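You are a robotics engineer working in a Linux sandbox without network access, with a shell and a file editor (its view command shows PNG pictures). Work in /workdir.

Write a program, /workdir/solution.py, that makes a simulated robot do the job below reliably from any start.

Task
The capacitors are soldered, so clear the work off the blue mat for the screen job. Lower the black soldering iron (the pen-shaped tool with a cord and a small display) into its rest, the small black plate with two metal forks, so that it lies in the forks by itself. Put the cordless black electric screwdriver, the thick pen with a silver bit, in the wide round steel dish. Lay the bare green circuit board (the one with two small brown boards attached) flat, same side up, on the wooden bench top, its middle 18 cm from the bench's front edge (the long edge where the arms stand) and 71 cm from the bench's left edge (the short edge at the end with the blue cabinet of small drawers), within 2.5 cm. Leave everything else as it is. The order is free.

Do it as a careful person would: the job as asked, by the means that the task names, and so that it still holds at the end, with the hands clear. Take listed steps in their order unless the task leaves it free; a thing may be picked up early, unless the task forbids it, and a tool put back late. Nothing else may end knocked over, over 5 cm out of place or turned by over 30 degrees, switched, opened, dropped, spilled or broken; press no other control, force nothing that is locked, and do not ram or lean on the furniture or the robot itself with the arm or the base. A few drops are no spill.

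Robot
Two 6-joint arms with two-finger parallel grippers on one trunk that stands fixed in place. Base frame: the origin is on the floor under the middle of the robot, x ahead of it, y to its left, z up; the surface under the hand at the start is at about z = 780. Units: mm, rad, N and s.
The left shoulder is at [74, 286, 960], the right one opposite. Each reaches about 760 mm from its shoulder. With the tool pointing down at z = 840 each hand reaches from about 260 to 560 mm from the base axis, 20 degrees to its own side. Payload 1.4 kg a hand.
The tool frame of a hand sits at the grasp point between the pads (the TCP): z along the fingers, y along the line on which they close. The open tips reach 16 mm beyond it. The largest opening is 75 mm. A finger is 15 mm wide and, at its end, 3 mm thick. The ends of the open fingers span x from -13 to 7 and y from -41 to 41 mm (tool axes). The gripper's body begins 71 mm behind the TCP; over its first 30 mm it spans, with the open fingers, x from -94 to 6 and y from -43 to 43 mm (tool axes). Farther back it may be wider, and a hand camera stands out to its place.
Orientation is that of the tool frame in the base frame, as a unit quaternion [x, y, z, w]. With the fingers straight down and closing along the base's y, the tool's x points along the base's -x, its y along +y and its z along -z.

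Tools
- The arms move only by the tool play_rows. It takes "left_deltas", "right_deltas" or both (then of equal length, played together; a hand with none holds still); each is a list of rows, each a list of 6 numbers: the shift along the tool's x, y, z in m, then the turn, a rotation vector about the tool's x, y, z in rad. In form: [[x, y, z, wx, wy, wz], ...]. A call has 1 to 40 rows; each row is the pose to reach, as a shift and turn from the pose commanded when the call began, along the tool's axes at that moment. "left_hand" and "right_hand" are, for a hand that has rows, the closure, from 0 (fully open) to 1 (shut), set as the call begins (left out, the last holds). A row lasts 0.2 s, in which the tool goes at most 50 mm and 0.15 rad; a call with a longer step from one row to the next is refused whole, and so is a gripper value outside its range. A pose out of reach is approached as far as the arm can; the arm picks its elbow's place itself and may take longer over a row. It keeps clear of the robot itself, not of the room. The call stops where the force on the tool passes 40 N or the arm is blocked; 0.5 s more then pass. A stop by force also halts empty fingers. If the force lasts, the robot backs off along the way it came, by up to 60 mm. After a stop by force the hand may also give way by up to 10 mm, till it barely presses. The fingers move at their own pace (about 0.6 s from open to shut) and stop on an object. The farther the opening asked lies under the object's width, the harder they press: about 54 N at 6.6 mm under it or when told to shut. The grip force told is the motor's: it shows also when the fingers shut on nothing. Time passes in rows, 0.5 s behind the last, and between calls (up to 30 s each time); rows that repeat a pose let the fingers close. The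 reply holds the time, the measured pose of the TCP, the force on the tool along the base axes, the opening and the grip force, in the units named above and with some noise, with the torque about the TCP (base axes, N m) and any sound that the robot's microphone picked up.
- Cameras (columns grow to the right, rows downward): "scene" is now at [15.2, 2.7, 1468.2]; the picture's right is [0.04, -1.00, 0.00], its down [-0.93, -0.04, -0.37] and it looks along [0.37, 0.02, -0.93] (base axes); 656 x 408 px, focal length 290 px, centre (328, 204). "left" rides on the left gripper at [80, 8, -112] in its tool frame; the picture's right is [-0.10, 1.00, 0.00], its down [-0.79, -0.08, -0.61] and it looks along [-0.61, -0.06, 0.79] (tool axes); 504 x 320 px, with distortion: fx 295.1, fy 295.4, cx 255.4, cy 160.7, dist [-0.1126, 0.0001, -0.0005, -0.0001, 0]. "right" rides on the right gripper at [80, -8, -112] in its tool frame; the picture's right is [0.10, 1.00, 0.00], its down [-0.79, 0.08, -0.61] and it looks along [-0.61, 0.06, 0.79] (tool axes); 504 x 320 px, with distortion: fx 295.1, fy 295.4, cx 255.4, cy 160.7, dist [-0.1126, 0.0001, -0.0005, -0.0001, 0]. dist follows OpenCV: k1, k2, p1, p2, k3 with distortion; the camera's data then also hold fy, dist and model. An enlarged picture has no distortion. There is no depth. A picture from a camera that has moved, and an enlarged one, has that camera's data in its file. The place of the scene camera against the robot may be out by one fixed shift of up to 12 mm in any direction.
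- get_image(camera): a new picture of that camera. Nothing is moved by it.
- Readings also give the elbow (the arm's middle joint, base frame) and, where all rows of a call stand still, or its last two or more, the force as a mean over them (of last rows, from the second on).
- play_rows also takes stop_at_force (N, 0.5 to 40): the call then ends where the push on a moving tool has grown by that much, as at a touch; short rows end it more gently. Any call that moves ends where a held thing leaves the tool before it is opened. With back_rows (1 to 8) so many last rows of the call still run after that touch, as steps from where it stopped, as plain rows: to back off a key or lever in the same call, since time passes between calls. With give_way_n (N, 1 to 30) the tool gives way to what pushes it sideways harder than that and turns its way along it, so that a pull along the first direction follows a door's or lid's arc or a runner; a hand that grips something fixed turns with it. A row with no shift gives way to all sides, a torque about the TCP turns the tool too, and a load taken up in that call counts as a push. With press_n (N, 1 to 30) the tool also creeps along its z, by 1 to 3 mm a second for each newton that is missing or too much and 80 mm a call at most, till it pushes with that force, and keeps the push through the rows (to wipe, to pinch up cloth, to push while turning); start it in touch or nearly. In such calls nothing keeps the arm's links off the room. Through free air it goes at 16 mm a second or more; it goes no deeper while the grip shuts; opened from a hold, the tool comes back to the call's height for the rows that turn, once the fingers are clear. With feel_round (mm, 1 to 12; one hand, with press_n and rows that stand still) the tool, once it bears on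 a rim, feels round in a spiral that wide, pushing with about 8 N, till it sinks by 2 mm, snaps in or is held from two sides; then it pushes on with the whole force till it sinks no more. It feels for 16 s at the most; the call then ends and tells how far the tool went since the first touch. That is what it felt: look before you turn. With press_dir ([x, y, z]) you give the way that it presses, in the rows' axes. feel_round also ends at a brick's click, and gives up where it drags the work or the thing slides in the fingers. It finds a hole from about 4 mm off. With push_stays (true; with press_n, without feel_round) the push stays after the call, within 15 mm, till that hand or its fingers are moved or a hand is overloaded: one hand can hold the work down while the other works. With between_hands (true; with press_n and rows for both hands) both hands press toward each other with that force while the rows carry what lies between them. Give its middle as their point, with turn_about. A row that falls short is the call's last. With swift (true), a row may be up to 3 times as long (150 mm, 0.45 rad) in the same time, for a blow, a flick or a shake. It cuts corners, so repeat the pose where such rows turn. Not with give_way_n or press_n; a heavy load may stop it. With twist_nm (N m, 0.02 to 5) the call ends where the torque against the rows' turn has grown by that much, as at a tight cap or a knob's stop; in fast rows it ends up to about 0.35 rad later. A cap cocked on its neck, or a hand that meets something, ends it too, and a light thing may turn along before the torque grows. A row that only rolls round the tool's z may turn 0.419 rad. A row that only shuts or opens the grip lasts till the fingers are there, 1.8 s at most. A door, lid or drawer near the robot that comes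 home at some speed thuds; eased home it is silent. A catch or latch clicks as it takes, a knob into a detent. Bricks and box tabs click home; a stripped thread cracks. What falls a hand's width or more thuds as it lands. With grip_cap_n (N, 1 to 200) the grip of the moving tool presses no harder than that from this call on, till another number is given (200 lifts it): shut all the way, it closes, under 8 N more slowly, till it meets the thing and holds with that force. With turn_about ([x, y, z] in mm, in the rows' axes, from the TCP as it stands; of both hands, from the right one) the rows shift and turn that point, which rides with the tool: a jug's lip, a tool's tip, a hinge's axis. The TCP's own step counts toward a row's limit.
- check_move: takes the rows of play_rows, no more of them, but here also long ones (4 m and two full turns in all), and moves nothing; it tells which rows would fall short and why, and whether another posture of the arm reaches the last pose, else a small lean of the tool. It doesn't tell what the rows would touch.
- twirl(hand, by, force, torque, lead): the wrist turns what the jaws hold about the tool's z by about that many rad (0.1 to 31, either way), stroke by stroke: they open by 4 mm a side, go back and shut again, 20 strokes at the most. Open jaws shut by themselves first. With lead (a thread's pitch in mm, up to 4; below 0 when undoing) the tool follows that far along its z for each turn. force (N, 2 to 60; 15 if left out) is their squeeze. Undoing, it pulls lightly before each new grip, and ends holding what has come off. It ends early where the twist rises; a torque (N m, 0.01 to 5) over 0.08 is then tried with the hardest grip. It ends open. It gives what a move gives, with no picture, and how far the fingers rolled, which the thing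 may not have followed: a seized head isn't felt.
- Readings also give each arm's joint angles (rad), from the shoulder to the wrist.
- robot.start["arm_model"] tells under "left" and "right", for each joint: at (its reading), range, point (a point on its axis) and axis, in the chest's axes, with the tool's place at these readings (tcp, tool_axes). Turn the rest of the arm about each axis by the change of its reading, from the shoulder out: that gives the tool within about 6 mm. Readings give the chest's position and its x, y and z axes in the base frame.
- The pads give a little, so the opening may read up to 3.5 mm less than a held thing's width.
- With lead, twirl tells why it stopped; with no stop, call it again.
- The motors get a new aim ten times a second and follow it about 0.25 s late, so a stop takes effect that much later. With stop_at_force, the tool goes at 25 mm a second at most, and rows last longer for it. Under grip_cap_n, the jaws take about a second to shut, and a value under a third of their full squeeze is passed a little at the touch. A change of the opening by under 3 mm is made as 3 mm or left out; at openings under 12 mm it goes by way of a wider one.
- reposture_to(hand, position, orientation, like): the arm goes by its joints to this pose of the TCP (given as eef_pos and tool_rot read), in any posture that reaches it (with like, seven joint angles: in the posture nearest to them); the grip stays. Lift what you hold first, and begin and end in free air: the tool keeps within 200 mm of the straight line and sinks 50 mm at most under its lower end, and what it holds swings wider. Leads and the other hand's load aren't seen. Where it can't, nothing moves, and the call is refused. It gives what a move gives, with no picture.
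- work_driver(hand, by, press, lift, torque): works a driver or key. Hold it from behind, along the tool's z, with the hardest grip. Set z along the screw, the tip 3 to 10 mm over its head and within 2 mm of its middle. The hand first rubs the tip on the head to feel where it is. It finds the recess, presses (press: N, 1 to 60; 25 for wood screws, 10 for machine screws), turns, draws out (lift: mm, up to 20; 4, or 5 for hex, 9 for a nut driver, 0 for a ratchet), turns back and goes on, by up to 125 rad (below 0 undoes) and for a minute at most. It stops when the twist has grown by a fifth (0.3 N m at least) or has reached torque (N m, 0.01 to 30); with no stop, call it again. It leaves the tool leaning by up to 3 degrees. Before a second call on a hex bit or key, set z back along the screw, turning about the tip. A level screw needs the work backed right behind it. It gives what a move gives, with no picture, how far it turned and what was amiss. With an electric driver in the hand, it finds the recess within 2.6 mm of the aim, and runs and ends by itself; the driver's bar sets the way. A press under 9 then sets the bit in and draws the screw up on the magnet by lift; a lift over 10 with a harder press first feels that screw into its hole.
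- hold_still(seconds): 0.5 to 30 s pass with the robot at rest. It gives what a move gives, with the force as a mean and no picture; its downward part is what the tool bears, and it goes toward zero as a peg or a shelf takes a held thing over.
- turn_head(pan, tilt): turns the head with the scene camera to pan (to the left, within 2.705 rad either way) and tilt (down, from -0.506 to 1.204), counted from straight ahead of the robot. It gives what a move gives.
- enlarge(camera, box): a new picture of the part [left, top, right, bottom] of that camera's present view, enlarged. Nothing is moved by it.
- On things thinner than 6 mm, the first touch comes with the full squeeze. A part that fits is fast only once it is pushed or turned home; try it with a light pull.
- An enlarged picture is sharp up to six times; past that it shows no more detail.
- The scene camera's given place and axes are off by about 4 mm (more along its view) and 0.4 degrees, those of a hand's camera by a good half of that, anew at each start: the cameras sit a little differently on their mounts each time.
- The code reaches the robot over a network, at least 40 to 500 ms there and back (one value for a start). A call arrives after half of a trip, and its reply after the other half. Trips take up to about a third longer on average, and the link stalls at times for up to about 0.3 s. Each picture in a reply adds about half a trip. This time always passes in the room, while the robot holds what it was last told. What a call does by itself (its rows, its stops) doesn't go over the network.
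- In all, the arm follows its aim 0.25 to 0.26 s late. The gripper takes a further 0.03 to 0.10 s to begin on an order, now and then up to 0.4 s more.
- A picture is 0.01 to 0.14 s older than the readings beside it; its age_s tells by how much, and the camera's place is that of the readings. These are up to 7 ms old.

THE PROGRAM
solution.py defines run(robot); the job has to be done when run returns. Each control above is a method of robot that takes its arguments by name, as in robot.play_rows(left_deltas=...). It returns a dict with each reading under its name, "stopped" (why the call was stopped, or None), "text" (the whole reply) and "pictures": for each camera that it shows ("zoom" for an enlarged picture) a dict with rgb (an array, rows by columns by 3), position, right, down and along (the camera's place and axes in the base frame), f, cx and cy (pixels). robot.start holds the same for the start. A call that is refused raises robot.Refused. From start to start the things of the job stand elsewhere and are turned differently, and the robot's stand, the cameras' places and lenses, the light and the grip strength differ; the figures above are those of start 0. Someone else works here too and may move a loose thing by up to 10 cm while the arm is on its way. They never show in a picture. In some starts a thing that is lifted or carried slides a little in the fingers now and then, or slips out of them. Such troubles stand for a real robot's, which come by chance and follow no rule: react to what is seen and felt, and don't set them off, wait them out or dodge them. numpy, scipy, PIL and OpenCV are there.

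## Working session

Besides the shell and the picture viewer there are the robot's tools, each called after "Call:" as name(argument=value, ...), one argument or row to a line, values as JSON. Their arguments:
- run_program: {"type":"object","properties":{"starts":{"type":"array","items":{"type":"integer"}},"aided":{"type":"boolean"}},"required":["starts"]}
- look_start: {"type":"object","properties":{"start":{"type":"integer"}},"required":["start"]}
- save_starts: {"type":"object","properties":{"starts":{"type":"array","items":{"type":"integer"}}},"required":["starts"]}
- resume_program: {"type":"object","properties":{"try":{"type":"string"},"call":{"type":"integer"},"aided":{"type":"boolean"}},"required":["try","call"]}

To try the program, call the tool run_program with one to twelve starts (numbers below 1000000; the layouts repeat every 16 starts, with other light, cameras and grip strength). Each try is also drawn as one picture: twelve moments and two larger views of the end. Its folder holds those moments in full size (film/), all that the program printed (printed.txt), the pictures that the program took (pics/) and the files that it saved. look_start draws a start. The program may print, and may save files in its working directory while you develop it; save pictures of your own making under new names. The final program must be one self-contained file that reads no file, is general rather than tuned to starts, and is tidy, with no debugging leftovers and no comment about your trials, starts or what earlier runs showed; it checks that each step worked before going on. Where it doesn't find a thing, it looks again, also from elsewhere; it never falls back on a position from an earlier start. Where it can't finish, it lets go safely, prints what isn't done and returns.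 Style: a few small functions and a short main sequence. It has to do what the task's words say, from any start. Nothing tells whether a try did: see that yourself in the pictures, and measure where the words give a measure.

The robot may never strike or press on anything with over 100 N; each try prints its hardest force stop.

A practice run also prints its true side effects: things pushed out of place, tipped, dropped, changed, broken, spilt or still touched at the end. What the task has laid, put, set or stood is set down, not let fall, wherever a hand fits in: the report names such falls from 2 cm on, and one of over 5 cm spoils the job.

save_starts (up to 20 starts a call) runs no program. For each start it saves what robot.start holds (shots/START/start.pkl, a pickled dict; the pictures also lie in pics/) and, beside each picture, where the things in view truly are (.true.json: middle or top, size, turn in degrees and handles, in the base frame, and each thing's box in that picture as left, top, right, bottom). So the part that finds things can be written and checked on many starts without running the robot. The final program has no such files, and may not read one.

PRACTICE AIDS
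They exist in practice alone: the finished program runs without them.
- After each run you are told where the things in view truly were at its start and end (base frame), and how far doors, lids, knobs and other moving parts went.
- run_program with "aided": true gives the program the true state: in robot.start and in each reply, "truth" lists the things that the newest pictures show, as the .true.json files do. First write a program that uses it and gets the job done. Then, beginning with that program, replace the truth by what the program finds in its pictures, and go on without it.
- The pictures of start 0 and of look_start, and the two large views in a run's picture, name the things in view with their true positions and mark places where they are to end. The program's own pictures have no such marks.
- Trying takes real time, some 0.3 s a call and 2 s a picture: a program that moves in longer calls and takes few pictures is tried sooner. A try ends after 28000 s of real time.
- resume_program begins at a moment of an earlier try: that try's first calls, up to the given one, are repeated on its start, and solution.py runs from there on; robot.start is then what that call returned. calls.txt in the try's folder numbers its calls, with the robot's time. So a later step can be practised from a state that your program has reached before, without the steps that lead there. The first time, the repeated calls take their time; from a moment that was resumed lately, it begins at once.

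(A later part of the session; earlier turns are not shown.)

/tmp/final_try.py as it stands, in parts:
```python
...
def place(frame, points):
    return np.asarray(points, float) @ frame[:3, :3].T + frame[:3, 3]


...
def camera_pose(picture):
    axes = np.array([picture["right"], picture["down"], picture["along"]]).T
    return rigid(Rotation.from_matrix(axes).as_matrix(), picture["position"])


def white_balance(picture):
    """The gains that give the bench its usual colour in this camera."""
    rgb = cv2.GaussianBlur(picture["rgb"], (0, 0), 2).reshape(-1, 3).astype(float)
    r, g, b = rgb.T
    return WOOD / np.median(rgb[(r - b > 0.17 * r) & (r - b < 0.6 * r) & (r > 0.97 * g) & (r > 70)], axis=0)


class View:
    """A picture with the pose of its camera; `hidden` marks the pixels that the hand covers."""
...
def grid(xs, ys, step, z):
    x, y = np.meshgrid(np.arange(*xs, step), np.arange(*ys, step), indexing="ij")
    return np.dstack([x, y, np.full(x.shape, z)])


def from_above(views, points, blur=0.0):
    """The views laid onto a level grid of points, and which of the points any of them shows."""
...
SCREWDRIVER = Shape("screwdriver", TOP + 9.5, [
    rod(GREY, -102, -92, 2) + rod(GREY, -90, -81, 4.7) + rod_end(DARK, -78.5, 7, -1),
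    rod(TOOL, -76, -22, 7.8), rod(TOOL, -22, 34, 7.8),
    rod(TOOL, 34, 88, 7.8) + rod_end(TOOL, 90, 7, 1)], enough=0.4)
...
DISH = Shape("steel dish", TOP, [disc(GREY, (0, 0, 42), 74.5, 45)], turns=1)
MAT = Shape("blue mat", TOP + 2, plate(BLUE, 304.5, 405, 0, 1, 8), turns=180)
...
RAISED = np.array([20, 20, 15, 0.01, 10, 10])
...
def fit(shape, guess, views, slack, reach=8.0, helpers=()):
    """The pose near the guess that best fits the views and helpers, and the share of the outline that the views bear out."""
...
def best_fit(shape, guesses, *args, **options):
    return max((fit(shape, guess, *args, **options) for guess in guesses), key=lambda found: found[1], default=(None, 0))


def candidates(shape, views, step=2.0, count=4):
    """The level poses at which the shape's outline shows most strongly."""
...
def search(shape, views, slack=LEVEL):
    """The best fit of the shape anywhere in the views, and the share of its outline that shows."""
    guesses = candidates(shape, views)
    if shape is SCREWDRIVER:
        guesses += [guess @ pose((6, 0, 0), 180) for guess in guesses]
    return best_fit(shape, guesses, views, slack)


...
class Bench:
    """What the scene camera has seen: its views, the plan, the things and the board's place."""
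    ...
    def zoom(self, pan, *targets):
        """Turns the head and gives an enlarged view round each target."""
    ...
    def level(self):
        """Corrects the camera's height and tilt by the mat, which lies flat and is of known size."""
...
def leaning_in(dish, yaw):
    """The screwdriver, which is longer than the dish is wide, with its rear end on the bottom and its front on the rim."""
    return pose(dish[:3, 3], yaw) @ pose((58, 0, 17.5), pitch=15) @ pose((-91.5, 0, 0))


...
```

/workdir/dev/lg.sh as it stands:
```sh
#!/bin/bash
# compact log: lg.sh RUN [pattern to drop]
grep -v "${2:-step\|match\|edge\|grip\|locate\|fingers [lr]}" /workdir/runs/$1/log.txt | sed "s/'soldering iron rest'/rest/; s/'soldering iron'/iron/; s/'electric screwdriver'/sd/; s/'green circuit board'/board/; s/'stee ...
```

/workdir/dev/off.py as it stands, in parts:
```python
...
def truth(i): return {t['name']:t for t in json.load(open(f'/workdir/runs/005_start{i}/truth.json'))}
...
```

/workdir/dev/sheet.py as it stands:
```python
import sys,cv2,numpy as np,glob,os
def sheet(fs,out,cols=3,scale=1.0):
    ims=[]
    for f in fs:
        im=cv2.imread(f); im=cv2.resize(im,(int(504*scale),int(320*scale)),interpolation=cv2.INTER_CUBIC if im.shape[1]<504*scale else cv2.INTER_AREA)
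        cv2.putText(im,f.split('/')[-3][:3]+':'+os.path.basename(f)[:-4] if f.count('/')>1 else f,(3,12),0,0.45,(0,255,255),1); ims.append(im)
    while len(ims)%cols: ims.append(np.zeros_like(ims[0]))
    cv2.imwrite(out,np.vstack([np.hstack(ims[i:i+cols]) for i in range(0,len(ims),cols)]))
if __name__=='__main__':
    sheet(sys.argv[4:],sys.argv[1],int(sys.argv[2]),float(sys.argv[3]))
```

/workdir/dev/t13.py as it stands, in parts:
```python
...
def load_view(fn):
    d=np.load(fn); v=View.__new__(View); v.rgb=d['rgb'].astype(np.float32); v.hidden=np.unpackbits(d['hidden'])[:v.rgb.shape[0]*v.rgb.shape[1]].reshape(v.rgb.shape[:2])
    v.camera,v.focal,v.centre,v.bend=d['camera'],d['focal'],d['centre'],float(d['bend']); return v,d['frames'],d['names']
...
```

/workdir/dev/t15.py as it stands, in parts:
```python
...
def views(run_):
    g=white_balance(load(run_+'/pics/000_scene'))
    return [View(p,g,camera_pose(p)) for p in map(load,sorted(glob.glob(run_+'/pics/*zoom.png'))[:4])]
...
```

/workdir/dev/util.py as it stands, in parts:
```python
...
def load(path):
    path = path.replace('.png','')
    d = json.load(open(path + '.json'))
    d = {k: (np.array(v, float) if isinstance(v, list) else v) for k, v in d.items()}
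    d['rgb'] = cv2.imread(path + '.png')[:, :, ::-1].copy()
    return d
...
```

```bash
cd /workdir && grep -h -o "'electric screwdriver': ([^)]*)" runs/01[0-4]_start*/log.txt | awk '{print}' | sort | uniq -c | sort -k8 -n | awk '{print $0}' | tail -40; for d in runs/01[0-4]_start*; do echo $d $(grep -o "'electric screwdriver': ([^)]*)" $d/log.txt | tail -1 | cut -d: -f2) slips $(grep -c "TROUBLE.*left the tool" $d/log.txt); done
```

```text
      1 'electric screwdriver': ([304.0, -17.0, 821.0], -135.0, 12)
      1 'electric screwdriver': ([322.0, -44.0, 842.0], -135.0, 12)
      1 'electric screwdriver': ([324.0, -39.0, 820.0], -135.0, 12)
      1 'electric screwdriver': ([324.0, -39.0, 821.0], -135.0, 12)
      1 'electric screwdriver': ([333.0, 85.0, 821.0], -135.0, 12)
      1 'electric screwdriver': ([334.0, 85.0, 821.0], -135.0, 12)
      1 'electric screwdriver': ([362.0, -28.0, 820.0], -135.0, 12)
      1 'electric screwdriver': ([362.0, -28.0, 821.0], -135.0, 12)
      1 'electric screwdriver': ([362.0, -29.0, 820.0], -135.0, 12)
      1 'electric screwdriver': ([363.0, -29.0, 820.0], -135.0, 12)
      1 'electric screwdriver': ([267.0, -52.0, 821.0], -120.0, 13)
      1 'electric screwdriver': ([268.0, -53.0, 821.0], -120.0, 13)
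      1 'electric screwdriver': ([269.0, -60.0, 820.0], -135.0, 13)
      1 'electric screwdriver': ([273.0, -36.0, 822.0], -120.0, 13)
      1 'electric screwdriver': ([273.0, -37.0, 822.0], -120.0, 13)
      1 'electric screwdriver': ([275.0, -35.0, 821.0], -120.0, 13)
      1 'electric screwdriver': ([276.0, -35.0, 821.0], -120.0, 13)
      1 'electric screwdriver': ([277.0, 6.0, 821.0], -121.0, 13)
      1 'electric screwdriver': ([278.0, 6.0, 821.0], -121.0, 13)
      1 'electric screwdriver': ([281.0, 45.0, 821.0], -120.0, 13)
      1 'electric screwdriver': ([282.0, 32.0, 821.0], -119.0, 13)
      1 'electric screwdriver': ([282.0, 32.0, 821.0], -120.0, 13)
      1 'electric screwdriver': ([282.0, 45.0, 821.0], -120.0, 13)
      1 'electric screwdriver': ([283.0, 26.0, 821.0], -135.0, 13)
      1 'electric screwdriver': ([284.0, 26.0, 821.0], -135.0, 13)
      1 'electric screwdriver': ([285.0, -26.0, 821.0], -135.0, 13)
      1 'electric screwdriver': ([287.0, -24.0, 822.0], -134.0, 13)
      1 'electric screwdriver': ([343.0, 16.0, 821.0], -135.0, 14)
      1 'electric screwdriver': ([327.0, -36.0, 821.0], -135.0, 16)
      1 'electric screwdriver': ([329.0, -38.0, 821.0], -135.0, 32)
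      1 'electric screwdriver': ([346.0, 13.0, 821.0], -135.0, 34)
      1 'electric screwdriver': ([298.0, -32.0, 820.0], -72.0, 118)
      1 'electric screwdriver': ([301.0, 34.0, 820.0], -136.0, 119)
      1 'electric screwdriver': ([301.0, 34.0, 821.0], -136.0, 119)
      1 'electric screwdriver': ([515.0, -57.0, 791.0], -136.0, 119)
      1 'electric screwdriver': ([299.0, -32.0, 820.0], -72.0, 120)
      1 'electric screwdriver': ([300.0, 33.0, 848.0], -137.0, 120)
      1 'electric screwdriver': ([511.0, -61.0, 791.0], -136.0, 120)
      1 'electric screwdriver': ([560.0, -158.0, 791.0], -73.0, 120)
      1 'electric screwdriver': ([296.0, -41.0, 836.0], -72.0, 121)
runs/010_start0 ([363.0, -29.0, 820.0], -135.0, 12) slips 0
runs/010_start10 ([287.0, -24.0, 822.0], -134.0, 13) slips 1
runs/010_start6 ([298.0, -32.0, 820.0], -72.0, 118) slips 3
runs/010_start8 ([270.0, -61.0, 820.0], -136.0, 12) slips 0
runs/011_start0 slips 0
runs/012_start10 ([552.0, -74.0, 790.0], -135.0, 0) slips 2
runs/012_start13 ([279.0, -54.0, 821.0], -134.0, 12) slips 2
runs/012_start2 ([552.0, -74.0, 790.0], -135.0, 0) slips 0
runs/012_start5 ([552.0, -24.0, 790.0], -135.0, 0) slips 0
runs/012_start6 ([324.0, -39.0, 821.0], -135.0, 12) slips 0
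runs/012_start8 ([552.0, -24.0, 790.0], -135.0, 0) slips 0
runs/013_start10 ([279.0, -25.0, 821.0], -120.0, 12) slips 0
runs/013_start13 ([283.0, -61.0, 820.0], -150.0, 12) slips 0
runs/013_start2 ([276.0, -35.0, 821.0], -120.0, 13) slips 0
runs/013_start4 ([263.0, 42.0, 821.0], -120.0, 12) slips 0
runs/013_start5 ([334.0, 85.0, 821.0], -135.0, 12) slips 0
runs/013_start8 ([268.0, -53.0, 821.0], -120.0, 13) slips 0
runs/014_start11 ([282.0, 32.0, 821.0], -120.0, 13) slips 0
runs/014_start12 ([273.0, -37.0, 822.0], -120.0, 13) slips 0
runs/014_start14 ([284.0, 26.0, 821.0], -135.0, 13) slips 0
runs/014_start15 ([304.0, -17.0, 821.0], -135.0, 12) slips 0
runs/014_start16 ([362.0, -28.0, 821.0], -135.0, 12) slips 0
runs/014_start17 ([282.0, 45.0, 821.0], -120.0, 13) slips 0
runs/014_start22 ([329.0, -38.0, 821.0], -135.0, 32) slips 0
runs/014_start3 ([346.0, 13.0, 821.0], -135.0, 34) slips 0
runs/014_start7 ([278.0, 6.0, 821.0], -121.0, 13) slips 1
runs/014_start9 ([301.0, 34.0, 821.0], -136.0, 119) slips 3
```

```bash
cd /workdir && ls runs/014_start9/view_* | tr '\n' ' '; cat dev/t13.py
```

```text
runs/014_start9/view_00_c021.npz runs/014_start9/view_01_c027.npz runs/014_start9/view_02_c035.npz runs/014_start9/view_03_c041.npz runs/014_start9/view_04_c049.npz runs/014_start9/view_05_c055.npz runs/014_start9/view_06_c069.npz runs/014_start9/view_07_c075.npz runs/014_start9/view_08_c081.npz runs/014_start9/view_09_c087.npz runs/014_start9/view_10_c087.npz runs/014_start9/view_11_c095.npz runs/014_start9/view_12_c101.npz runs/014_start9/view_13_c115.npz runs/014_start9/view_14_c121.npz runs/014_start9/view_15_c133.npz runs/014_start9/view_16_c142.npz runs/014_start9/view_17_c156.npz runs/014_start9/view_18_c162.npz runs/014_start9/view_19_c173.npz runs/014_start9/view_20_c183.npz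 runs/014_start9/view_21_c197.npz runs/014_start9/view_22_c203.npz runs/014_start9/view_23_c209.npz runs/014_start9/view_24_c218.npz runs/014_start9/view_25_c232.npz runs/014_start9/view_26_c238.npz runs/014_start9/view_27_c248.npz runs/014_start9/view_28_c254.npz runs/014_start9/view_29_c254.npz runs/014_start9/view_30_c263.npz runs/014_start9/view_31_c269.npz exec(open('/workdir/dev/off.py').read())
def load_view(fn):
    d=np.load(fn); v=View.__new__(View); v.rgb=d['rgb'].astype(np.float32); v.hidden=np.unpackbits(d['hidden'])[:v.rgb.shape[0]*v.rgb.shape[1]].reshape(v.rgb.shape[:2])
    v.camera,v.focal,v.centre,v.bend=d['camera'],d['focal'],d['centre'],float(d['bend']); return v,d['frames'],d['names']
if __name__=='__main__':
    ims=[]
    for fn in sys.argv[1:]:
        v,F,N=load_view(fn); f=F[0]; shape={s.name:s for s in (IRON,SCREWDRIVER,BOARD,DISH,REST)}[N[0]]
        k=4; pts=place(f,grid((-100,100),(-60,60),1/k,0.0))
        im,seen=from_above([v],pts); im=(im*np.where(seen,1,0.5)[...,None]).clip(0,255).astype(np.uint8)[:,:,::-1].copy()
        if shape is SCREWDRIVER:
            for sgn in(1,-1): cv2.rectangle(im,(int((60+sgn*16)*k),int((100+20-7.5)*k)),(int((60+sgn*19.5)*k),int((100+20+7.5)*k)),(0,0,255),1)
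        else:
            for p in shape.points: cv2.circle(im,(int((60+p[1])*k),int((100+p[0])*k)),2,(0,0,255),-1)
        ims.append(im)
    cv2.imwrite('/workdir/v/a.png',np.hstack(ims))
```

```bash
cd /workdir && cat > dev/t16.py <<'EOF'
exec(open('/workdir/dev/t13.py').read().split("if __name__")[0])
def unwrap(v,f,R=7.8,k=4):
    s,a=np.meshgrid(np.arange(-100,100,1/k),np.radians(np.arange(-100,100,2.0)),indexing='ij')
    pts=place(f,np.dstack([s,R*np.sin(a),R*np.cos(a)]))
    return from_above([v],pts)
if __name__=='__main__':
    ims=[]
    for fn in sys.argv[1:]:
        v,F,N=load_view(fn); f=F[0]
        k=4; pts=place(f,grid((-110,100),(-16,16),1/k,0.0))
        im,seen=from_above([v],pts); im=(im*np.where(seen,1,0.5)[...,None]).clip(0,255)
        ims.append((255*(im/255)**0.55).astype(np.uint8)[:,:,::-1])
    cv2.imwrite('/workdir/v/a.png',np.hstack(ims))
EOF
python3 dev/t16.py runs/014_start9/view_{13,14,17,18,21,22,25,26,29}_*.npz runs/014_start3/view_1[34]_*.npz;  python3 dev/sheet.py v/b.png 3 1.1 runs/014_start9/show_{13,14,15,21,22,23}_*.jpg
```

```text
(no output)
```

View /workdir/v/a.png

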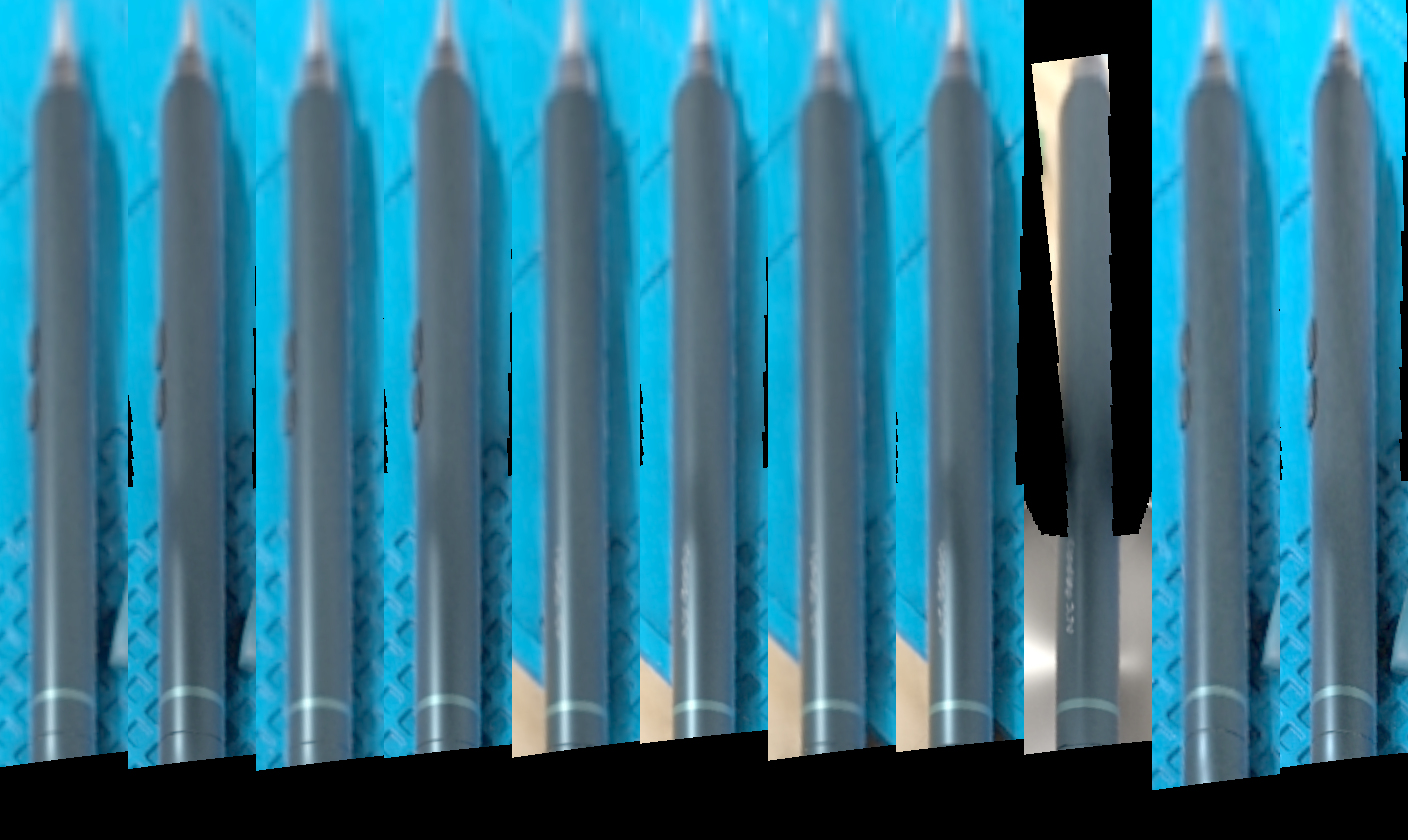

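View /workdir/v/b.png

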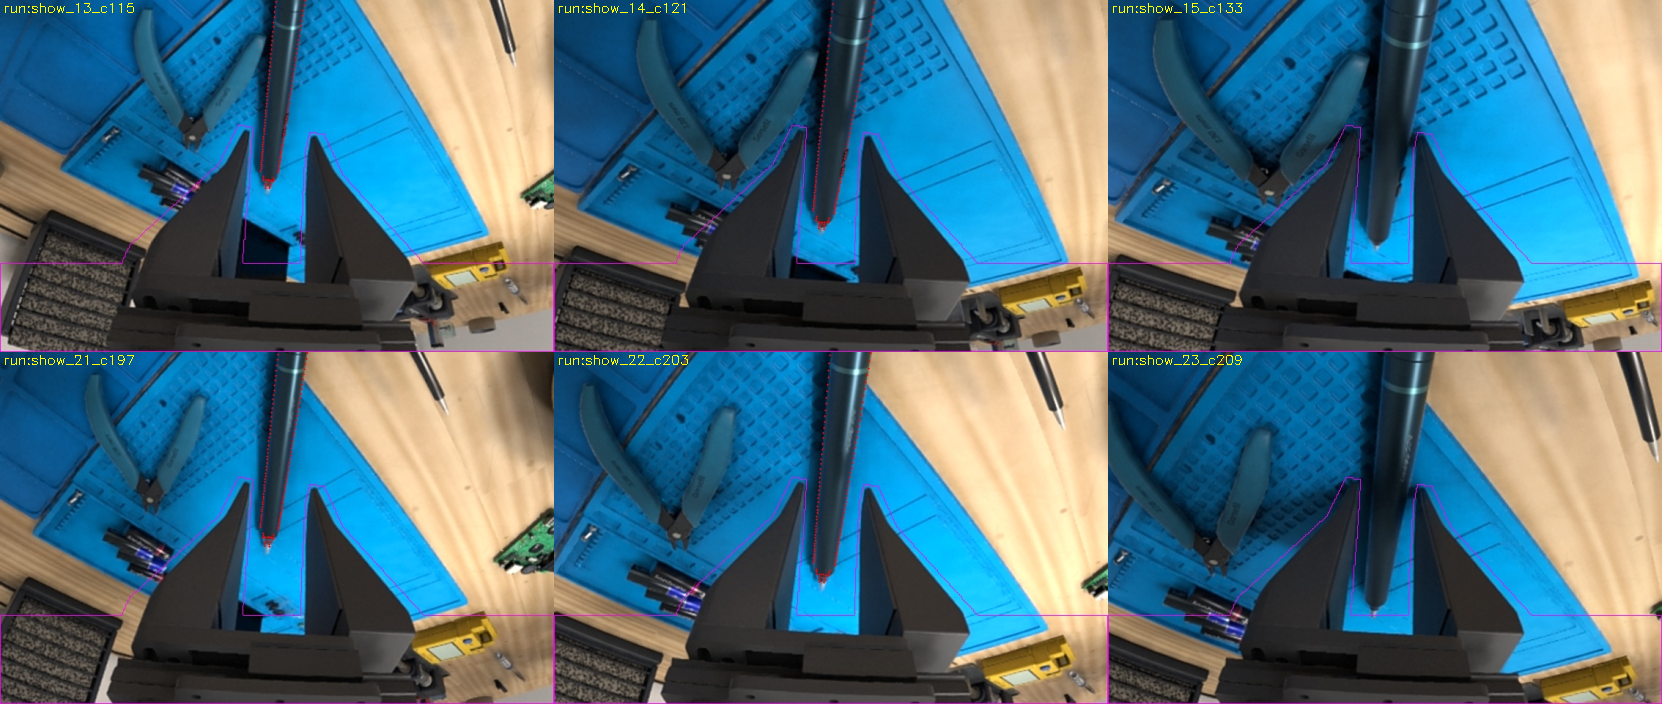

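```bash
cd /workdir && for r in 014_start3 014_start22 014_start16; do echo == $r; grep -n "" runs/$r/log.txt | tail -42 | grep -v "match\|find\|placed\|DONE\|real" | cut -d: -f2- | sed "s/'soldering iron': ([^)]*),\? \?//; s/  */ /g" | cut -c1-150 | tail -24; done
```

```text
== 014_start3
128 step [531.5 -85.4 820.2] miss [-2.6 -0.9 -7.1 -0.5 1. 0.3] gap 15.10 
129 step [521.3 -84. 861.4] miss [-1.9 -1.1 -4.5 -0.3 0.7 -0.1] gap 15.10 
130 step [323.3 3.9 861.6] miss [-0.6 -0.3 0.3 -0.3 0.5 0.1] gap 15.10 
131 TRUTH {'electric screwdriver': ([341.0, 16.0, 850.0], -135.0, 9)}
131 locate right [ 0.5 4. 0.8 -0.2 -0.3 0. ]
131 holder [ 0.1 0.2 0. -0. 0. 1.5] 0.95
131 in hand [ 0.3 0. -1.3 0. -1.2 -0. ] 0.80
132 step [321.6 2.1 850.6] miss [-1.1 -1.2 -1.2 -0.6 0.5 0.2] gap 15.10 
133 step [320.7 1.1 844.4] miss [-1.1 -2.1 -2.5 -0.5 0.5 -0.1] gap 15.10 
134 step [320.9 1.4 837. ] miss [-0.7 0. -1.5 -0.5 0.4 0.1] gap 15.10 
135 step [321.1 1.6 830.5] miss [-0.2 -0.2 1.2 0.4 -0.4 -0.1] gap 15.10 
136 step [321.2 1.8 826.7] miss [ 1.2 1.8 3.3 0.4 -0.4 -0.1] gap 14.80 
137 step [321.3 1.8 824.9] miss [ 1.4 1.7 4.9 0.4 -0.5 0.1] gap 14.80 
138 step [321.3 1.8 824.7] miss [ 1.9 1.4 4.7 0.4 -0.4 -0.1] gap 14.80 
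138 put down: height 0.66
139 TRUTH {'electric screwdriver': ([343.0, 16.0, 821.0], -135.0, 14)}
140 step [323.3 2.6 828.9] miss [ 0.1 1.1 1.2 0.2 -0.1 -0. ] gap 14.80 
141 grip 28 -> 27.80
142 step [320.4 0.9 835.8] miss [ 1.4 1.1 1.4 0.3 -0.4 0. ] gap 27.80 
143 step [313. -6.6 850.4] miss [ 1.6 2.4 3.8 0.6 -0.5 0.2] gap 27.80 
144 step [300.5 -6.3 900.4] miss [ 0.1 0.3 -0.4 0.2 0.1 -0.1] gap 27.80 
145 TRUTH {'electric screwdriver': ([346.0, 13.0, 821.0], -135.0, 34)}
146 step [ 350. -320. 1000.] miss [ 0.2 1.5 -2.5 0.3 -0. 0.3] gap 27.80 
147 step [ 150. -500. 1000.] miss [-0.2 0.4 2.2 -0.7 0.1 0.1] gap 27.80 
== 014_start22
136 step [ 577.4 -142.5 822.1] miss [-2.7 -0.7 -5.1 -0.2 0.8 -0.2] gap 15.20 
137 step [ 567.9 -140.3 861.4] miss [-0. 0.1 -2.3 -0. 0.1 0. ] gap 15.20 
138 step [302.3 -51.3 861.6] miss [-0.5 0.3 0.6 -0.3 0.2 -0. ] gap 15.20 
139 TRUTH {'electric screwdriver': ([322.0, -44.0, 842.0], -135.0, 12)}
139 locate right [-1.4 -4.4 -5. 0.4 -0.3 0.1]
139 holder [ 0.4 0.2 0. -0. 0. 3.2] 0.88
139 in hand [ 0.6 0. -2. -0. -1.9 0. ] 0.56
140 step [300.7 -52.9 849.4] miss [-1.5 -1.8 -0.2 -0.6 0.1 -0.1] gap 15.20 
141 step [299.4 -54.4 844.3] miss [-1.1 -1.2 -1.3 -0.5 0.2 -0.1] gap 15.20 
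142 step [299.7 -54.1 838.1] miss [-0.3 -0.2 -0.6 -0.2 0.3 0.2] gap 15.20 
143 step [299.9 -53.8 832.5] miss [-0.2 0.8 1.1 0. -0.1 -0.3] gap 15.20 
144 step [300.1 -53.6 828.6] miss [ 1.2 0.5 2.8 0.3 0.1 -0.1] gap 15.20 
145 step [300.2 -53.5 826.3] miss [ 0.6 1.6 4.4 0.4 -0.3 -0.1] gap 15.20 
146 step [300.3 -53.4 825.6] miss [ 3.7 3.5 5.2 1.2 -0.8 -0.1] gap 15.20 
146 put down: height 3.09
147 TRUTH {'electric screwdriver': ([327.0, -36.0, 821.0], -135.0, 16)}
148 step [304.6 -50.3 830.3] miss [ 0.2 1. 2. 0.1 -0.3 -0. ] gap 15.20 
149 grip 28 -> 28.00
150 step [301.5 -52.5 837.7] miss [ 0.9 1.8 4.4 0.4 -0.5 0.1] gap 28.00 
151 step [293.4 -60.4 851.7] miss [ 0.8 0.4 2.2 0.6 -0.6 -0. ] gap 28.00 
152 step [281.2 -57.9 901.7] miss [-1.1 -0.3 0.5 0.3 -0.1 0.2] gap 28.00 
153 TRUTH {'electric screwdriver': ([329.0, -38.0, 821.0], -135.0, 32)}
154 step [ 350. -320. 1000.] miss [-2.3 2.2 -0.8 0.5 -0.1 0.3] gap 28.00 
155 step [ 150. -500. 1000.] miss [-2.6 -0.9 4.1 -0.7 0. -0.1] gap 28.00 
== 014_start16
141 step [ 534.5 -124.5 861.3] miss [-0.7 -1.3 -3.7 -0.1 0.4 0.2] gap 15.10 
142 step [360.3 -27.4 861.3] miss [ 0. -1.2 -0.7 -0.1 0.2 -0.3] gap 15.10 
143 TRUTH {'electric screwdriver': ([363.0, -28.0, 846.0], -135.0, 1)}
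143 locate right [ 0.2 1.2 -1.3 -0.3 0. 0. ]
143 holder [ 0.2 0.1 0. 0. -0. -3.2] 0.95
143 in hand [ 0.3 0. -1.1 -0. -0.7 0. ] 0.91
144 step [358.6 -29.1 851. ] miss [-1. -1.3 -0.9 -0.6 0.2 -0. ] gap 15.10 
145 step [357.7 -30.1 845.2] miss [-1. -0.9 -2.1 -0.3 0.3 -0.1] gap 15.10 
146 step [357.9 -29.9 838.1] miss [-1.4 -1.1 -0.4 -0.5 0.4 0. ] gap 15.10 
147 step [358.1 -29.7 832.9] miss [-2.2 -1.9 0.2 -0.6 0.5 0. ] gap 15.10 
148 step [358.2 -29.5 828.2] miss [-1.8 -0.4 1.5 -0.4 0.3 0.2] gap 15.10 
149 step [358.3 -29.4 824.8] miss [-1.2 -1.1 3.9 -0.2 0.2 -0.1] gap 15.10 
150 step [358.4 -29.3 823.7] miss [-1.2 -0.7 4.6 -0.3 0.1 0.1] gap 15.10 
151 step [358.4 -29.3 823.4] miss [-0.5 -0.8 4.4 -0.3 0.1 -0.1] gap 15.10 
151 put down: height -1.16
152 TRUTH {'electric screwdriver': ([362.0, -28.0, 820.0], -135.0, 12)}
153 step [357.4 -30.3 827.8] miss [ 0.5 0.3 1.7 0. -0.2 0.1] gap 15.10 
154 grip 28 -> 28.10
155 step [355.5 -31.8 836. ] miss [ 1.9 1.6 2.6 0.4 -0.5 -0.1] gap 28.10 
156 step [350. -37.3 852.2] miss [-0.1 0.7 1.2 0. -0.1 -0. ] gap 28.10 
157 step [337.6 -36. 902.2] miss [ 1.1 2.2 4.3 0.6 -0.6 -0. ] gap 28.10 
158 TRUTH {'electric screwdriver': ([362.0, -28.0, 821.0], -135.0, 12), 'steel parts dish': ([344.0, -48.0, 801.0], 121.0, 0)}
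159 step [ 350. -320. 1000.] miss [ 0.8 0.7 -0.8 0.1 0.2 0.1] gap 28.10 
160 step [ 150. -500. 1000.] miss [-1.1 0.1 3.2 -0.9 -0.1 0. ] gap 28.10 
```

```bash
cd /workdir && python3 - <<'EOF'
import glob,cv2,numpy as np
ims=[]
for r in ('014_start3','014_start22','014_start9','014_start16','014_start17','014_start7'):
    fs=sorted(glob.glob(f'runs/{r}/view_*.npz'))
    row=[]
    for f in fs[-2:]:
        im=np.load(f)['rgb'][:240,130:380,::-1]
        im=(255*(im/255)**0.6).astype(np.uint8)
        im=cv2.resize(im,None,fx=1.1*1.0,fy=1.1*1.0,interpolation=cv2.INTER_CUBIC)
        im=cv2.resize(np.load(f)['rgb'][:240,180:330,::-1],None,fx=1.8,fy=1.8,interpolation=cv2.INTER_CUBIC); im=(255*(im/255)**0.6).astype(np.uint8)
        cv2.putText(im,r,(2,12),0,0.45,(0,255,255)); row.append(im)
    ims.append(np.vstack(row))
cv2.imwrite('v/a.png',np.hstack(ims))
EOF
```

```text
(no output)
```

View /workdir/v/a.png

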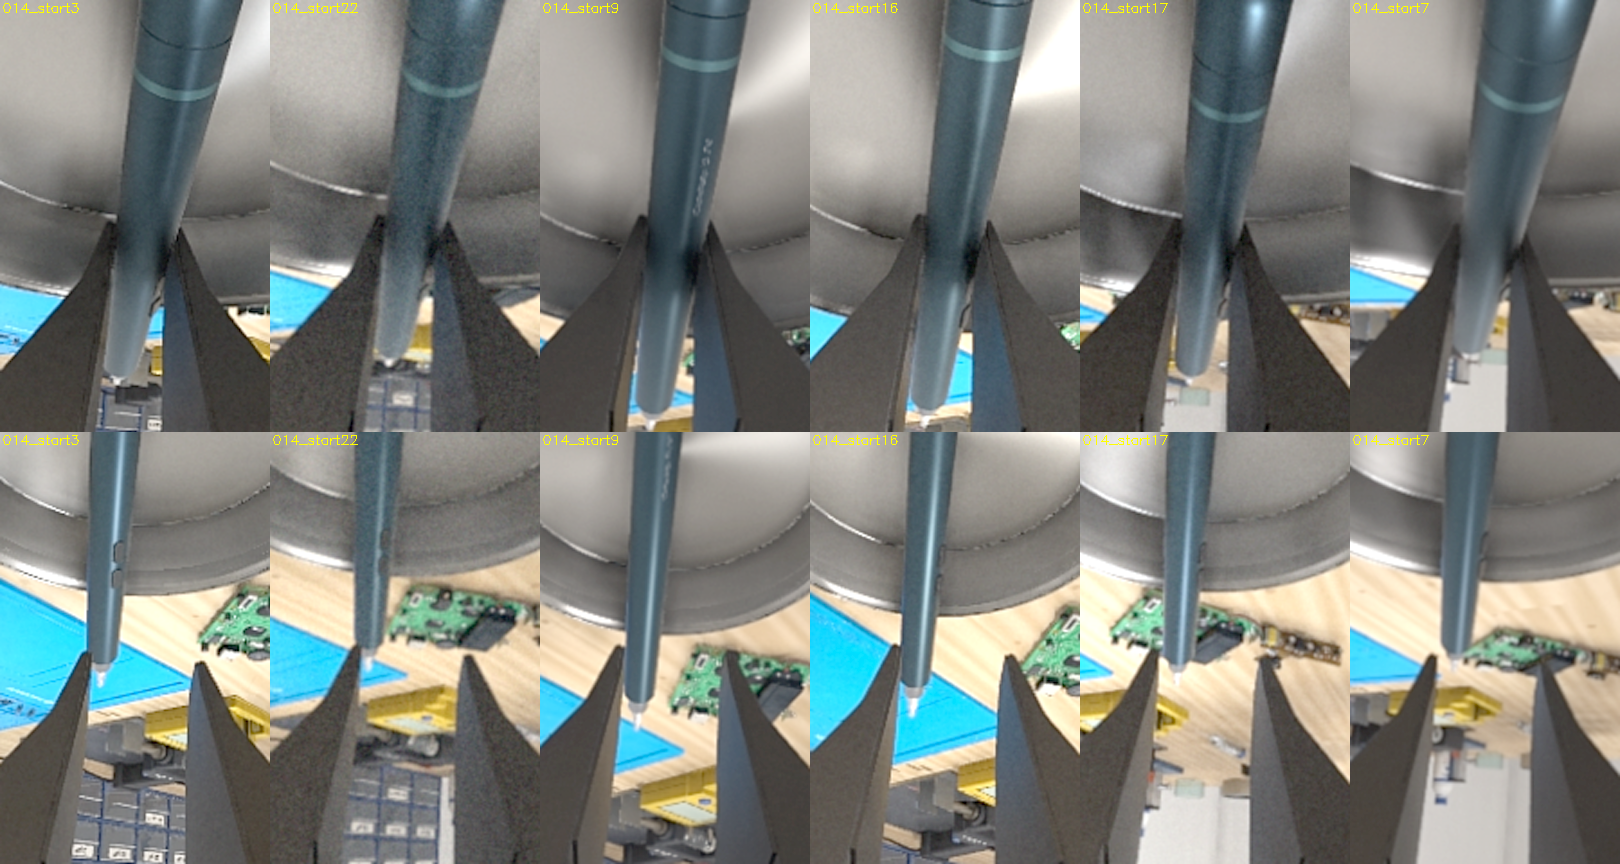

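```bash
cd /workdir && cat > dev/t17.py <<'EOF'
exec(open('/workdir/dev/off.py').read())
import re
ims=[]
for r in sys.argv[1:]:
    g=white_balance(load(r+'/pics/000_scene'))
    fs=sorted(glob.glob(r+'/pics/*zoom.png'))
    B=Bench.__new__(Bench); B.views=[View(p,g,camera_pose(p)) for p in map(load,fs[:4])]; B.mount=np.eye(4); B.level(); B.found={}
    B.views=[View(p,g,camera_pose(p)@B.mount) for p in map(load,fs[-4:])]
    dish=search(DISH,B.views)[0]
    f,share=best_fit(SCREWDRIVER, [leaning_in(dish, yaw) for yaw in range(-160, -100, 10)], B.views, RAISED / 3, 10)
    k=4; pts=place(f,grid((-110,100),(-16,16),1/k,0.0))
    im,seen=from_above(B.views,pts); im=(im*np.where(seen,1,0.5)[...,None]).clip(0,255)
    ims.append((255*(im/255)**0.55).astype(np.uint8)[:,:,::-1]); print(r,share)
cv2.imwrite('/workdir/v/a.png',np.hstack(ims))
EOF
python3 dev/t17.py runs/014_start{3,22,9,16,17,11,12,14,15} runs/010_start6
```

```text
runs/014_start3 0.6638719512195121
runs/014_start22 0.7352642276422765
runs/014_start9 0.7929668818747011
runs/014_start16 0.7722879802327436
runs/014_start17 0.8161764705882353
runs/014_start11 0.7764526542324246
runs/014_start12 0.9079437669376693
runs/014_start14 0.8172574924278655
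runs/014_start15 0.8276741590945321
runs/010_start6 0.03954945799457994
```

View /workdir/v/a.png

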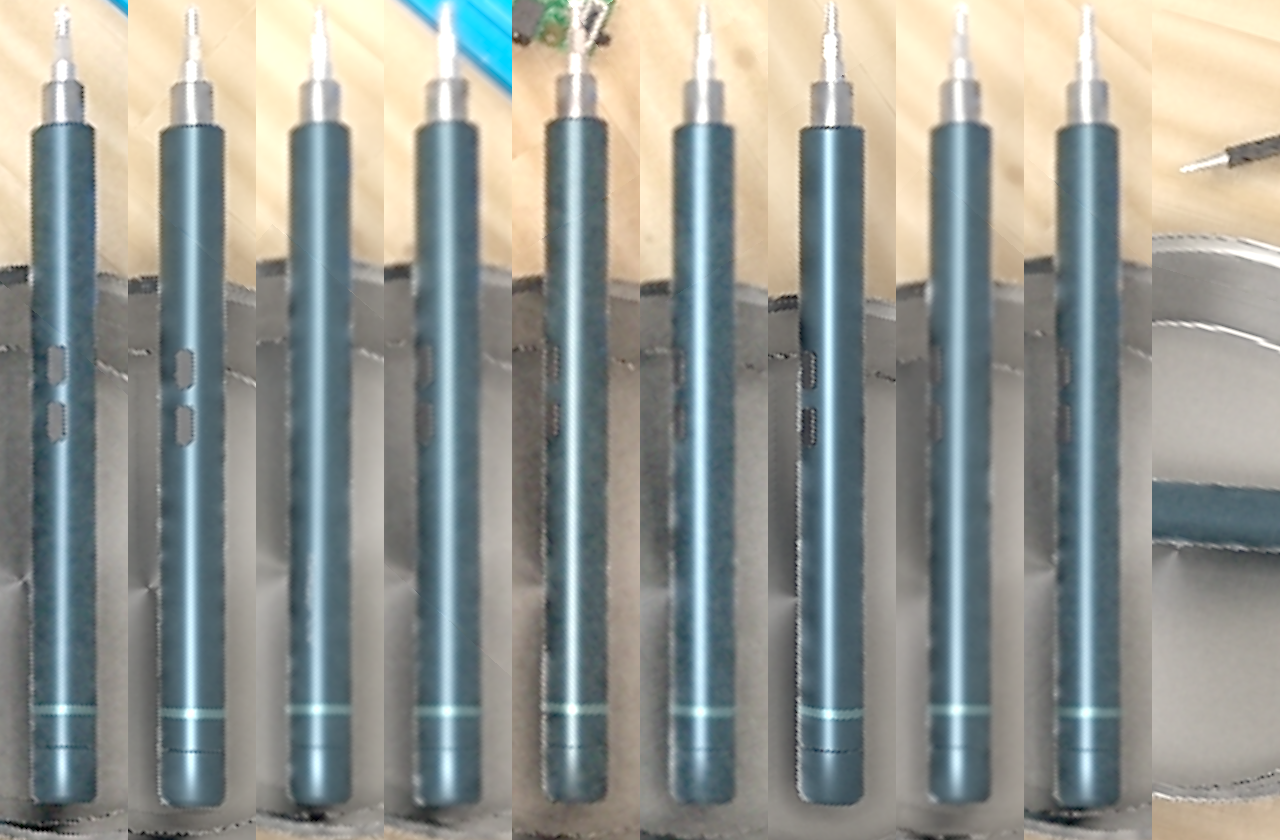

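```bash
cd /workdir && cat > dev/t18.py <<'EOF'
exec(open('/workdir/dev/t15.py').read().split("if __name__")[0])
import re,os
S=np.array([20, 20, 20, 2, 2, 5])
for r in sys.argv[1:]:
    V=views(r); t=time.time()
    C=candidates(MAT,V)
    out=[]
    for reach in (8,14,20,26):
        f,s=best_fit(MAT,C,V,S,reach)
        f,s=fit(MAT,f,V,S,5)
        out.append('%5.1f %5.2f %5.2f |%.2f'%(f[2,3]-782,*np.degrees(f[2,:2]),s))
    print(r[5:].ljust(12),'   '.join(out),flush=True)
EOF
python3 dev/t18.py runs/014_start* runs/013_start* runs/010_start{0,6} runs/012_start6; grep -h -o "'soldering iron': ([^)]*)" runs/01[0-4]_start*/log.txt | awk '{print $NF}' | sort -n | uniq -c | tr '\n' ' '; echo; grep -h -o "'green circuit board': ([^)]*)" runs/01[0-4]_start*/log.txt | awk '{print $NF}' | sort -n | uniq -c | tr '\n' ' '
```

```text
014_start11    0.1  0.17 -0.43 |0.83     0.1  0.17 -0.43 |0.83     0.0  0.17 -0.43 |0.83     0.1  0.17 -0.43 |0.83
014_start12   14.8  0.18 -0.09 |0.85    14.8  0.18 -0.10 |0.85    14.8  0.18 -0.10 |0.85    14.8  0.19 -0.10 |0.85
014_start14    4.1 -0.11 -0.26 |0.85     4.1 -0.11 -0.26 |0.85     4.1 -0.11 -0.26 |0.85     4.1 -0.11 -0.26 |0.85
014_start15    0.1 -0.29 -0.22 |0.85     0.1 -0.28 -0.21 |0.85     0.1 -0.28 -0.21 |0.85     0.1 -0.29 -0.22 |0.85
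014_start16    2.2  0.05  0.11 |0.85     2.1  0.05  0.11 |0.85     2.2  0.05  0.11 |0.85     2.1  0.05  0.10 |0.85
014_start17    0.7 -0.39 -0.15 |0.85     0.7 -0.40 -0.15 |0.85     0.7 -0.40 -0.15 |0.85     0.7 -0.39 -0.15 |0.85
014_start22   13.2  0.43 -0.03 |0.84    13.2  0.43 -0.03 |0.84    13.2  0.43 -0.03 |0.84    13.1  0.43 -0.03 |0.84
014_start3     1.9  0.17 -0.49 |0.85     1.9  0.17 -0.48 |0.85     1.9  0.17 -0.49 |0.85     1.8  0.18 -0.49 |0.85
014_start7    -6.2  2.23 -1.23 |0.41    16.1  0.06 -0.13 |0.85    16.1  0.06 -0.13 |0.85    16.1  0.06 -0.12 |0.85
014_start9     7.1  0.14 -0.42 |0.85     7.1  0.14 -0.42 |0.85     7.1  0.14 -0.42 |0.85     7.1  0.14 -0.42 |0.85
013_start10   13.4  0.39 -0.04 |0.85    13.4  0.39 -0.04 |0.85    13.4  0.39 -0.04 |0.85    13.4  0.39 -0.04 |0.85
013_start13   10.5  0.35  0.05 |0.85    10.5  0.35  0.05 |0.85    10.5  0.35  0.06 |0.85    10.5  0.35  0.05 |0.85
013_start2     6.5  0.28 -0.52 |0.85     6.5  0.28 -0.52 |0.85     6.5  0.28 -0.52 |0.85     6.5  0.28 -0.52 |0.85
013_start4     0.1  0.05 -0.43 |0.85     0.1  0.05 -0.43 |0.85     0.1  0.05 -0.43 |0.85     0.1  0.05 -0.44 |0.85
013_start5     2.0 -0.45 -0.12 |0.83     1.9 -0.45 -0.11 |0.83     1.9 -0.45 -0.11 |0.83     2.0 -0.45 -0.11 |0.83
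013_start8    -3.6  0.05 -0.45 |0.85    -3.6  0.05 -0.45 |0.85    -3.6  0.05 -0.45 |0.85    -3.6  0.04 -0.45 |0.85
010_start0     0.1 -0.18 -0.14 |0.85     0.1 -0.18 -0.14 |0.85     0.1 -0.18 -0.14 |0.85     0.1 -0.18 -0.14 |0.85
010_start6     1.3  0.17 -0.17 |0.84     1.3  0.16 -0.17 |0.84     1.3  0.16 -0.17 |0.84     1.4  0.16 -0.17 |0.84
012_start6     1.4  0.14 -0.24 |0.85     1.4  0.14 -0.24 |0.85     1.4  0.14 -0.24 |0.85     1.4  0.14 -0.24 |0.85
     29 0)      18 1)      12 2)       5 3)       2 4)       2 5)       1 6)       1 8)       2 9)      41 10)       2 11)       1 12)       1 87)       1 102) 
     92 0)      10 1)       3 2)       4 3)       2 5) 
```

```bash
cd /workdir && grep -l -E "'soldering iron': \([^)]*, (87|102)\)" runs/01*/log.txt; dev/lg.sh 010_start6 | awk '$1>=60' | grep -E "TRUTH|TROUBLE|choose|down|refit" | cut -c1-200 | head -50
```

```text
runs/010_start6/log.txt
 76 TRUTH {board: ([591, 20, 790], -56, 2)}
 77 TROUBLE the move was stopped (stopped in row 5 (right hand): the force on the tool passed its limit at 40 N (the readings are from after the stop))
 83 choose right 0 34 0 [403.4 131.3 785. ] -54.54
 86 choose right 0 31 0 [403.4 131.3 785. ] -54.72
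105 TRUTH {board: ([590, 20, 791], -55, 3)}
106 TROUBLE the move was stopped (stopped in row 5 (right hand): the held thing left the tool)
112 choose right 0 34 0 [403.4 131.3 785. ] -53.84
115 choose right 0 31 0 [403.4 131.3 785. ] -54.07
137 TRUTH {board: ([404, 131, 812], -54, 3)}
145 put down: height 0.24
146 TRUTH {board: ([406, 141, 787], -54, 0)}
152 TRUTH {board: ([399, 120, 787], -61, 0)}
159 choose left 0 10 0 [403.4 131.3 785. ] -61.48
162 choose left 0 10 0 [403.4 131.3 785. ] -61.55
177 TRUTH {board: ([401, 138, 813], -62, 3)}
186 put down: height 0.10
187 TRUTH {board: ([403, 138, 787], -62, 0)}
193 TRUTH {board: ([397, 138, 787], -61, 0)}
200 choose right 180 10 -8 [ 462.8 -197.5 812. ] -90.25
203 TRUTH {nip: ([632, -155, 786], -90, 2)}
203 choose right 180 10 -8 [ 462.8 -197.5 812. ] -90.25
235 TRUTH {iron: ([571, -98, 797], -89, 10)}
236 TROUBLE it is out of reach
242 choose right 180 10 -8 [ 462.9 -197.5 812. ] -90.30
245 choose right 180 10 -8 [ 462.9 -197.5 812. ] -90.30
256 TRUTH {iron: ([569, -98, 796], -90, 10)}
276 TRUTH {iron: ([570, -97, 796], -90, 10), sd: ([602, -125, 790], -135, 0)}
277 TROUBLE it is out of reach
283 choose right 180 10 -8 [ 462.8 -197.5 812. ] -90.28
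286 choose right 180 10 -8 [ 462.8 -197.5 812. ] -90.28
314 TRUTH {iron: ([569, -96, 796], -90, 10)}
315 TROUBLE it is out of reach
321 choose right 180 10 -8 [ 462.8 -197.5 812. ] -90.25
324 choose right 180 10 -8 [ 462.8 -197.5 812. ] -90.25
351 TRUTH {iron: ([571, -94, 796], -89, 10), sd: ([602, -124, 790], -135, 0)}
352 TROUBLE it is out of reach
358 choose right 180 10 -8 [ 462.9 -197.5 812. ] -90.31
361 choose right 180 10 -8 [ 462.9 -197.5 812. ] -90.31
390 TRUTH {iron: ([568, -96, 796], -89, 10), sd: ([602, -125, 790], -135, 0)}
391 TROUBLE it is out of reach
397 choose right 180 16 0 [329.4 -39.1 821.2] -135.05
400 choose right 180 19 0 [329.7 -39.5 821.2] -136.09
414 TRUTH {iron: ([572, -95, 797], -88, 10)}
415 TROUBLE the fingers met something on their way down
421 choose right 180 16 0 [329.3 -39. 821.2] -134.90
424 choose right 180 19 0 [329.6 -39.4 821.2] -135.81
428 TRUTH {iron: ([572, -94, 797], -88, 10)}
438 TRUTH {iron: ([574, -92, 796], -88, 10), sd: ([602, -124, 790], -135, 0)}
439 TROUBLE the fingers met something on their way down
445 choose right 180 16 0 [329.3 -39. 821.2] -134.98
```

```bash
cd /workdir && dev/lg.sh 010_start6 | awk '$1>=445' | grep -E "TRUTH|TROUBLE|choose|down|refit" | cut -c1-200 | head -30; for r in 010_start10 012_start10 012_start13; do echo == $r; dev/lg.sh $r | grep -E "TRUTH|TROUBLE" | cut -c1-140 | grep -A1 -B0 "left the tool" ; done; sed -n 1,12p runs/014_start9/calls.txt; tail -5 runs/014_start9/calls.txt
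```

```text
445 choose right 180 16 0 [329.3 -39. 821.2] -134.98
448 choose right 180 16 0 [329.3 -39. 821.2] -134.90
452 TRUTH {iron: ([575, -92, 797], -88, 10)}
466 TRUTH {iron: ([589, -87, 796], -98, 12)}
467 TROUBLE the fingers met something on their way down
473 choose right 180 16 0 [329.3 -39.1 821.2] -135.06
476 choose right 180 19 0 [329.7 -39.4 821.2] -135.91
490 TRUTH {iron: ([602, -80, 798], -102, 102), sd: ([603, -125, 790], -135, 6)}
505 TRUTH {iron: ([471, -120, 788], -57, 87), sd: ([560, -158, 791], -73, 120), rest: ([458, -222, 802], -92, 0)}
506 TROUBLE the move was stopped (stopped in row 15 (right hand): the held thing left the tool)
512 choose right 180 10 0 [298.9 -31.5 821.2] -72.99
515 TRUTH {nip: ([633, -155, 786], -90, 2)}
515 choose right 180 10 -8 [298.9 -31.5 821.2] -72.87
536 TRUTH {sd: ([296, -41, 836], -72, 121)}
543 put down: height 4.18
544 TRUTH {sd: ([299, -32, 820], -72, 120)}
550 TRUTH {sd: ([298, -32, 820], -72, 118)}
== 010_start10
150 TROUBLE the move was stopped (stopped in row 5 (right hand): the held thing left the tool)
177 TRUTH {iron: ([413, -144, 848], -89, 1)}
== 012_start10
 96 TROUBLE the move was stopped (stopped in row 5 (right hand): the held thing left the tool)
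132 TRUTH {iron: ([493, -50, 795], -88, 8)}
134 TROUBLE the move was stopped (stopped in row 5 (right hand): the held thing left the tool)
165 TRUTH {iron: ([411, -140, 847], -90, 6)}
== 012_start13
 47 TROUBLE the move was stopped (stopped in row 5 (right hand): the held thing left the tool)
 79 TRUTH {board: ([361, 136, 810], -54, 1)}
--
278 TROUBLE the move was stopped (stopped in row 5 (right hand): the held thing left the tool)
314 TRUTH {sd: ([280, -57, 848], -134, 1)}
1 3.4 s play_rows
2 7.0 s play_rows
3 7.1 s get_image
4 10.7 s play_rows
5 14.3 s play_rows
6 14.4 s get_image
7 15.6 s turn_head
8 15.7 s get_image
9 15.8 s enlarge
10 15.9 s enlarge
11 16.1 s enlarge
12 16.2 s enlarge
273 406.2 s get_image
274 406.3 s enlarge
275 406.4 s enlarge
276 406.6 s enlarge
277 406.7 s enlarge
```

```bash
cd /workdir && python3 - <<'EOF'
import json,glob
T=json.load(open('runs/005_start0/truth.json'))
for t in T:
    if 'driver' in t['name'] or 'key' in t['name'] or 'dish' in t['name']: print(t)
EOF
cat dev/t8.py; python3 - <<'EOF'
import pickle
s=pickle.load(open('/workdir/shots/0/start.pkl','rb')); print(s['arm_model']['right']['range'])
EOF
```

```text
{'name': 'electric screwdriver', 'centre': [552.0, -124.0, 790.0], 'size': [180.0, 16.0, 16.0], 'yaw': -135.0, 'tilt': 0, 'foot_top_z': [782.0, 798.0]}
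{'name': 'steel parts dish', 'centre': [344.0, -48.0, 801.0], 'size': [150.0, 146.0, 42.0], 'yaw': 120.0, 'tilt': 0, 'foot_top_z': [780.0, 822.0]}
{'name': 'tester key', 'centre': [495.0, 266.0, 807.0], 'handles': [[495.0, 266.0, 809.0]], 'moves': 'slides', 'axis': [0.0, 0.0, -1.0], 'now': -0.0, 'shut_open': [0.0, 2.0]}
exec(open('/workdir/dev/off.py').read())
LOG=lambda *a: print(*a) if a[0] in('choose',) else None
class R:
    def check_move(s,**k): return {"text":""}
r=R(); r.start=pickle.load(open('/workdir/shots/0/start.pkl','rb'))
arms=[Arm(r,'right'),Arm(r,'left')]
for i in STARTS:
    V,T,o=calibrated(i); b=Bench(r); b.views=V[:4]; b.spot=np.array([355,140])+o[:2]
    b.found={DISH:pose([*T['steel parts dish']['centre'][:2],TOP]),REST:pose([410+o[0],-220+o[1],TOP],-90)}
    print(i,o,b.found[DISH][:2,3],wood_edge(V[:4], pose((450, -400, TOP), 90), 800, 400).ravel())
    for job,f in zip(JOBS,(pose([560+o[0],37+o[1],787],-55),pose([519+o[0],-100+o[1],797],-89,-7.8),pose([552+o[0],-124+o[1],790],-135))):
        t=time.time()
        try:
            a,g,goal=choose_grip(arms,b,job,f); print('      q',a.joints_for(f@job.hold(*g)),a.joints_for(goal@job.hold(*g[:2],0)),'%.1fs'%(time.time()-t))
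        except Trouble as e: print(e)
print(arms[0].range.T,arms[1].range.T)
[[-2.58309, 3.01942], [-1.53589, 2.05949], [0.0, 0.0], [0.03491, 3.05433], [-1.53589, 1.53589], [0.03491, 3.10669], [-2.05949, 2.05949]]
```

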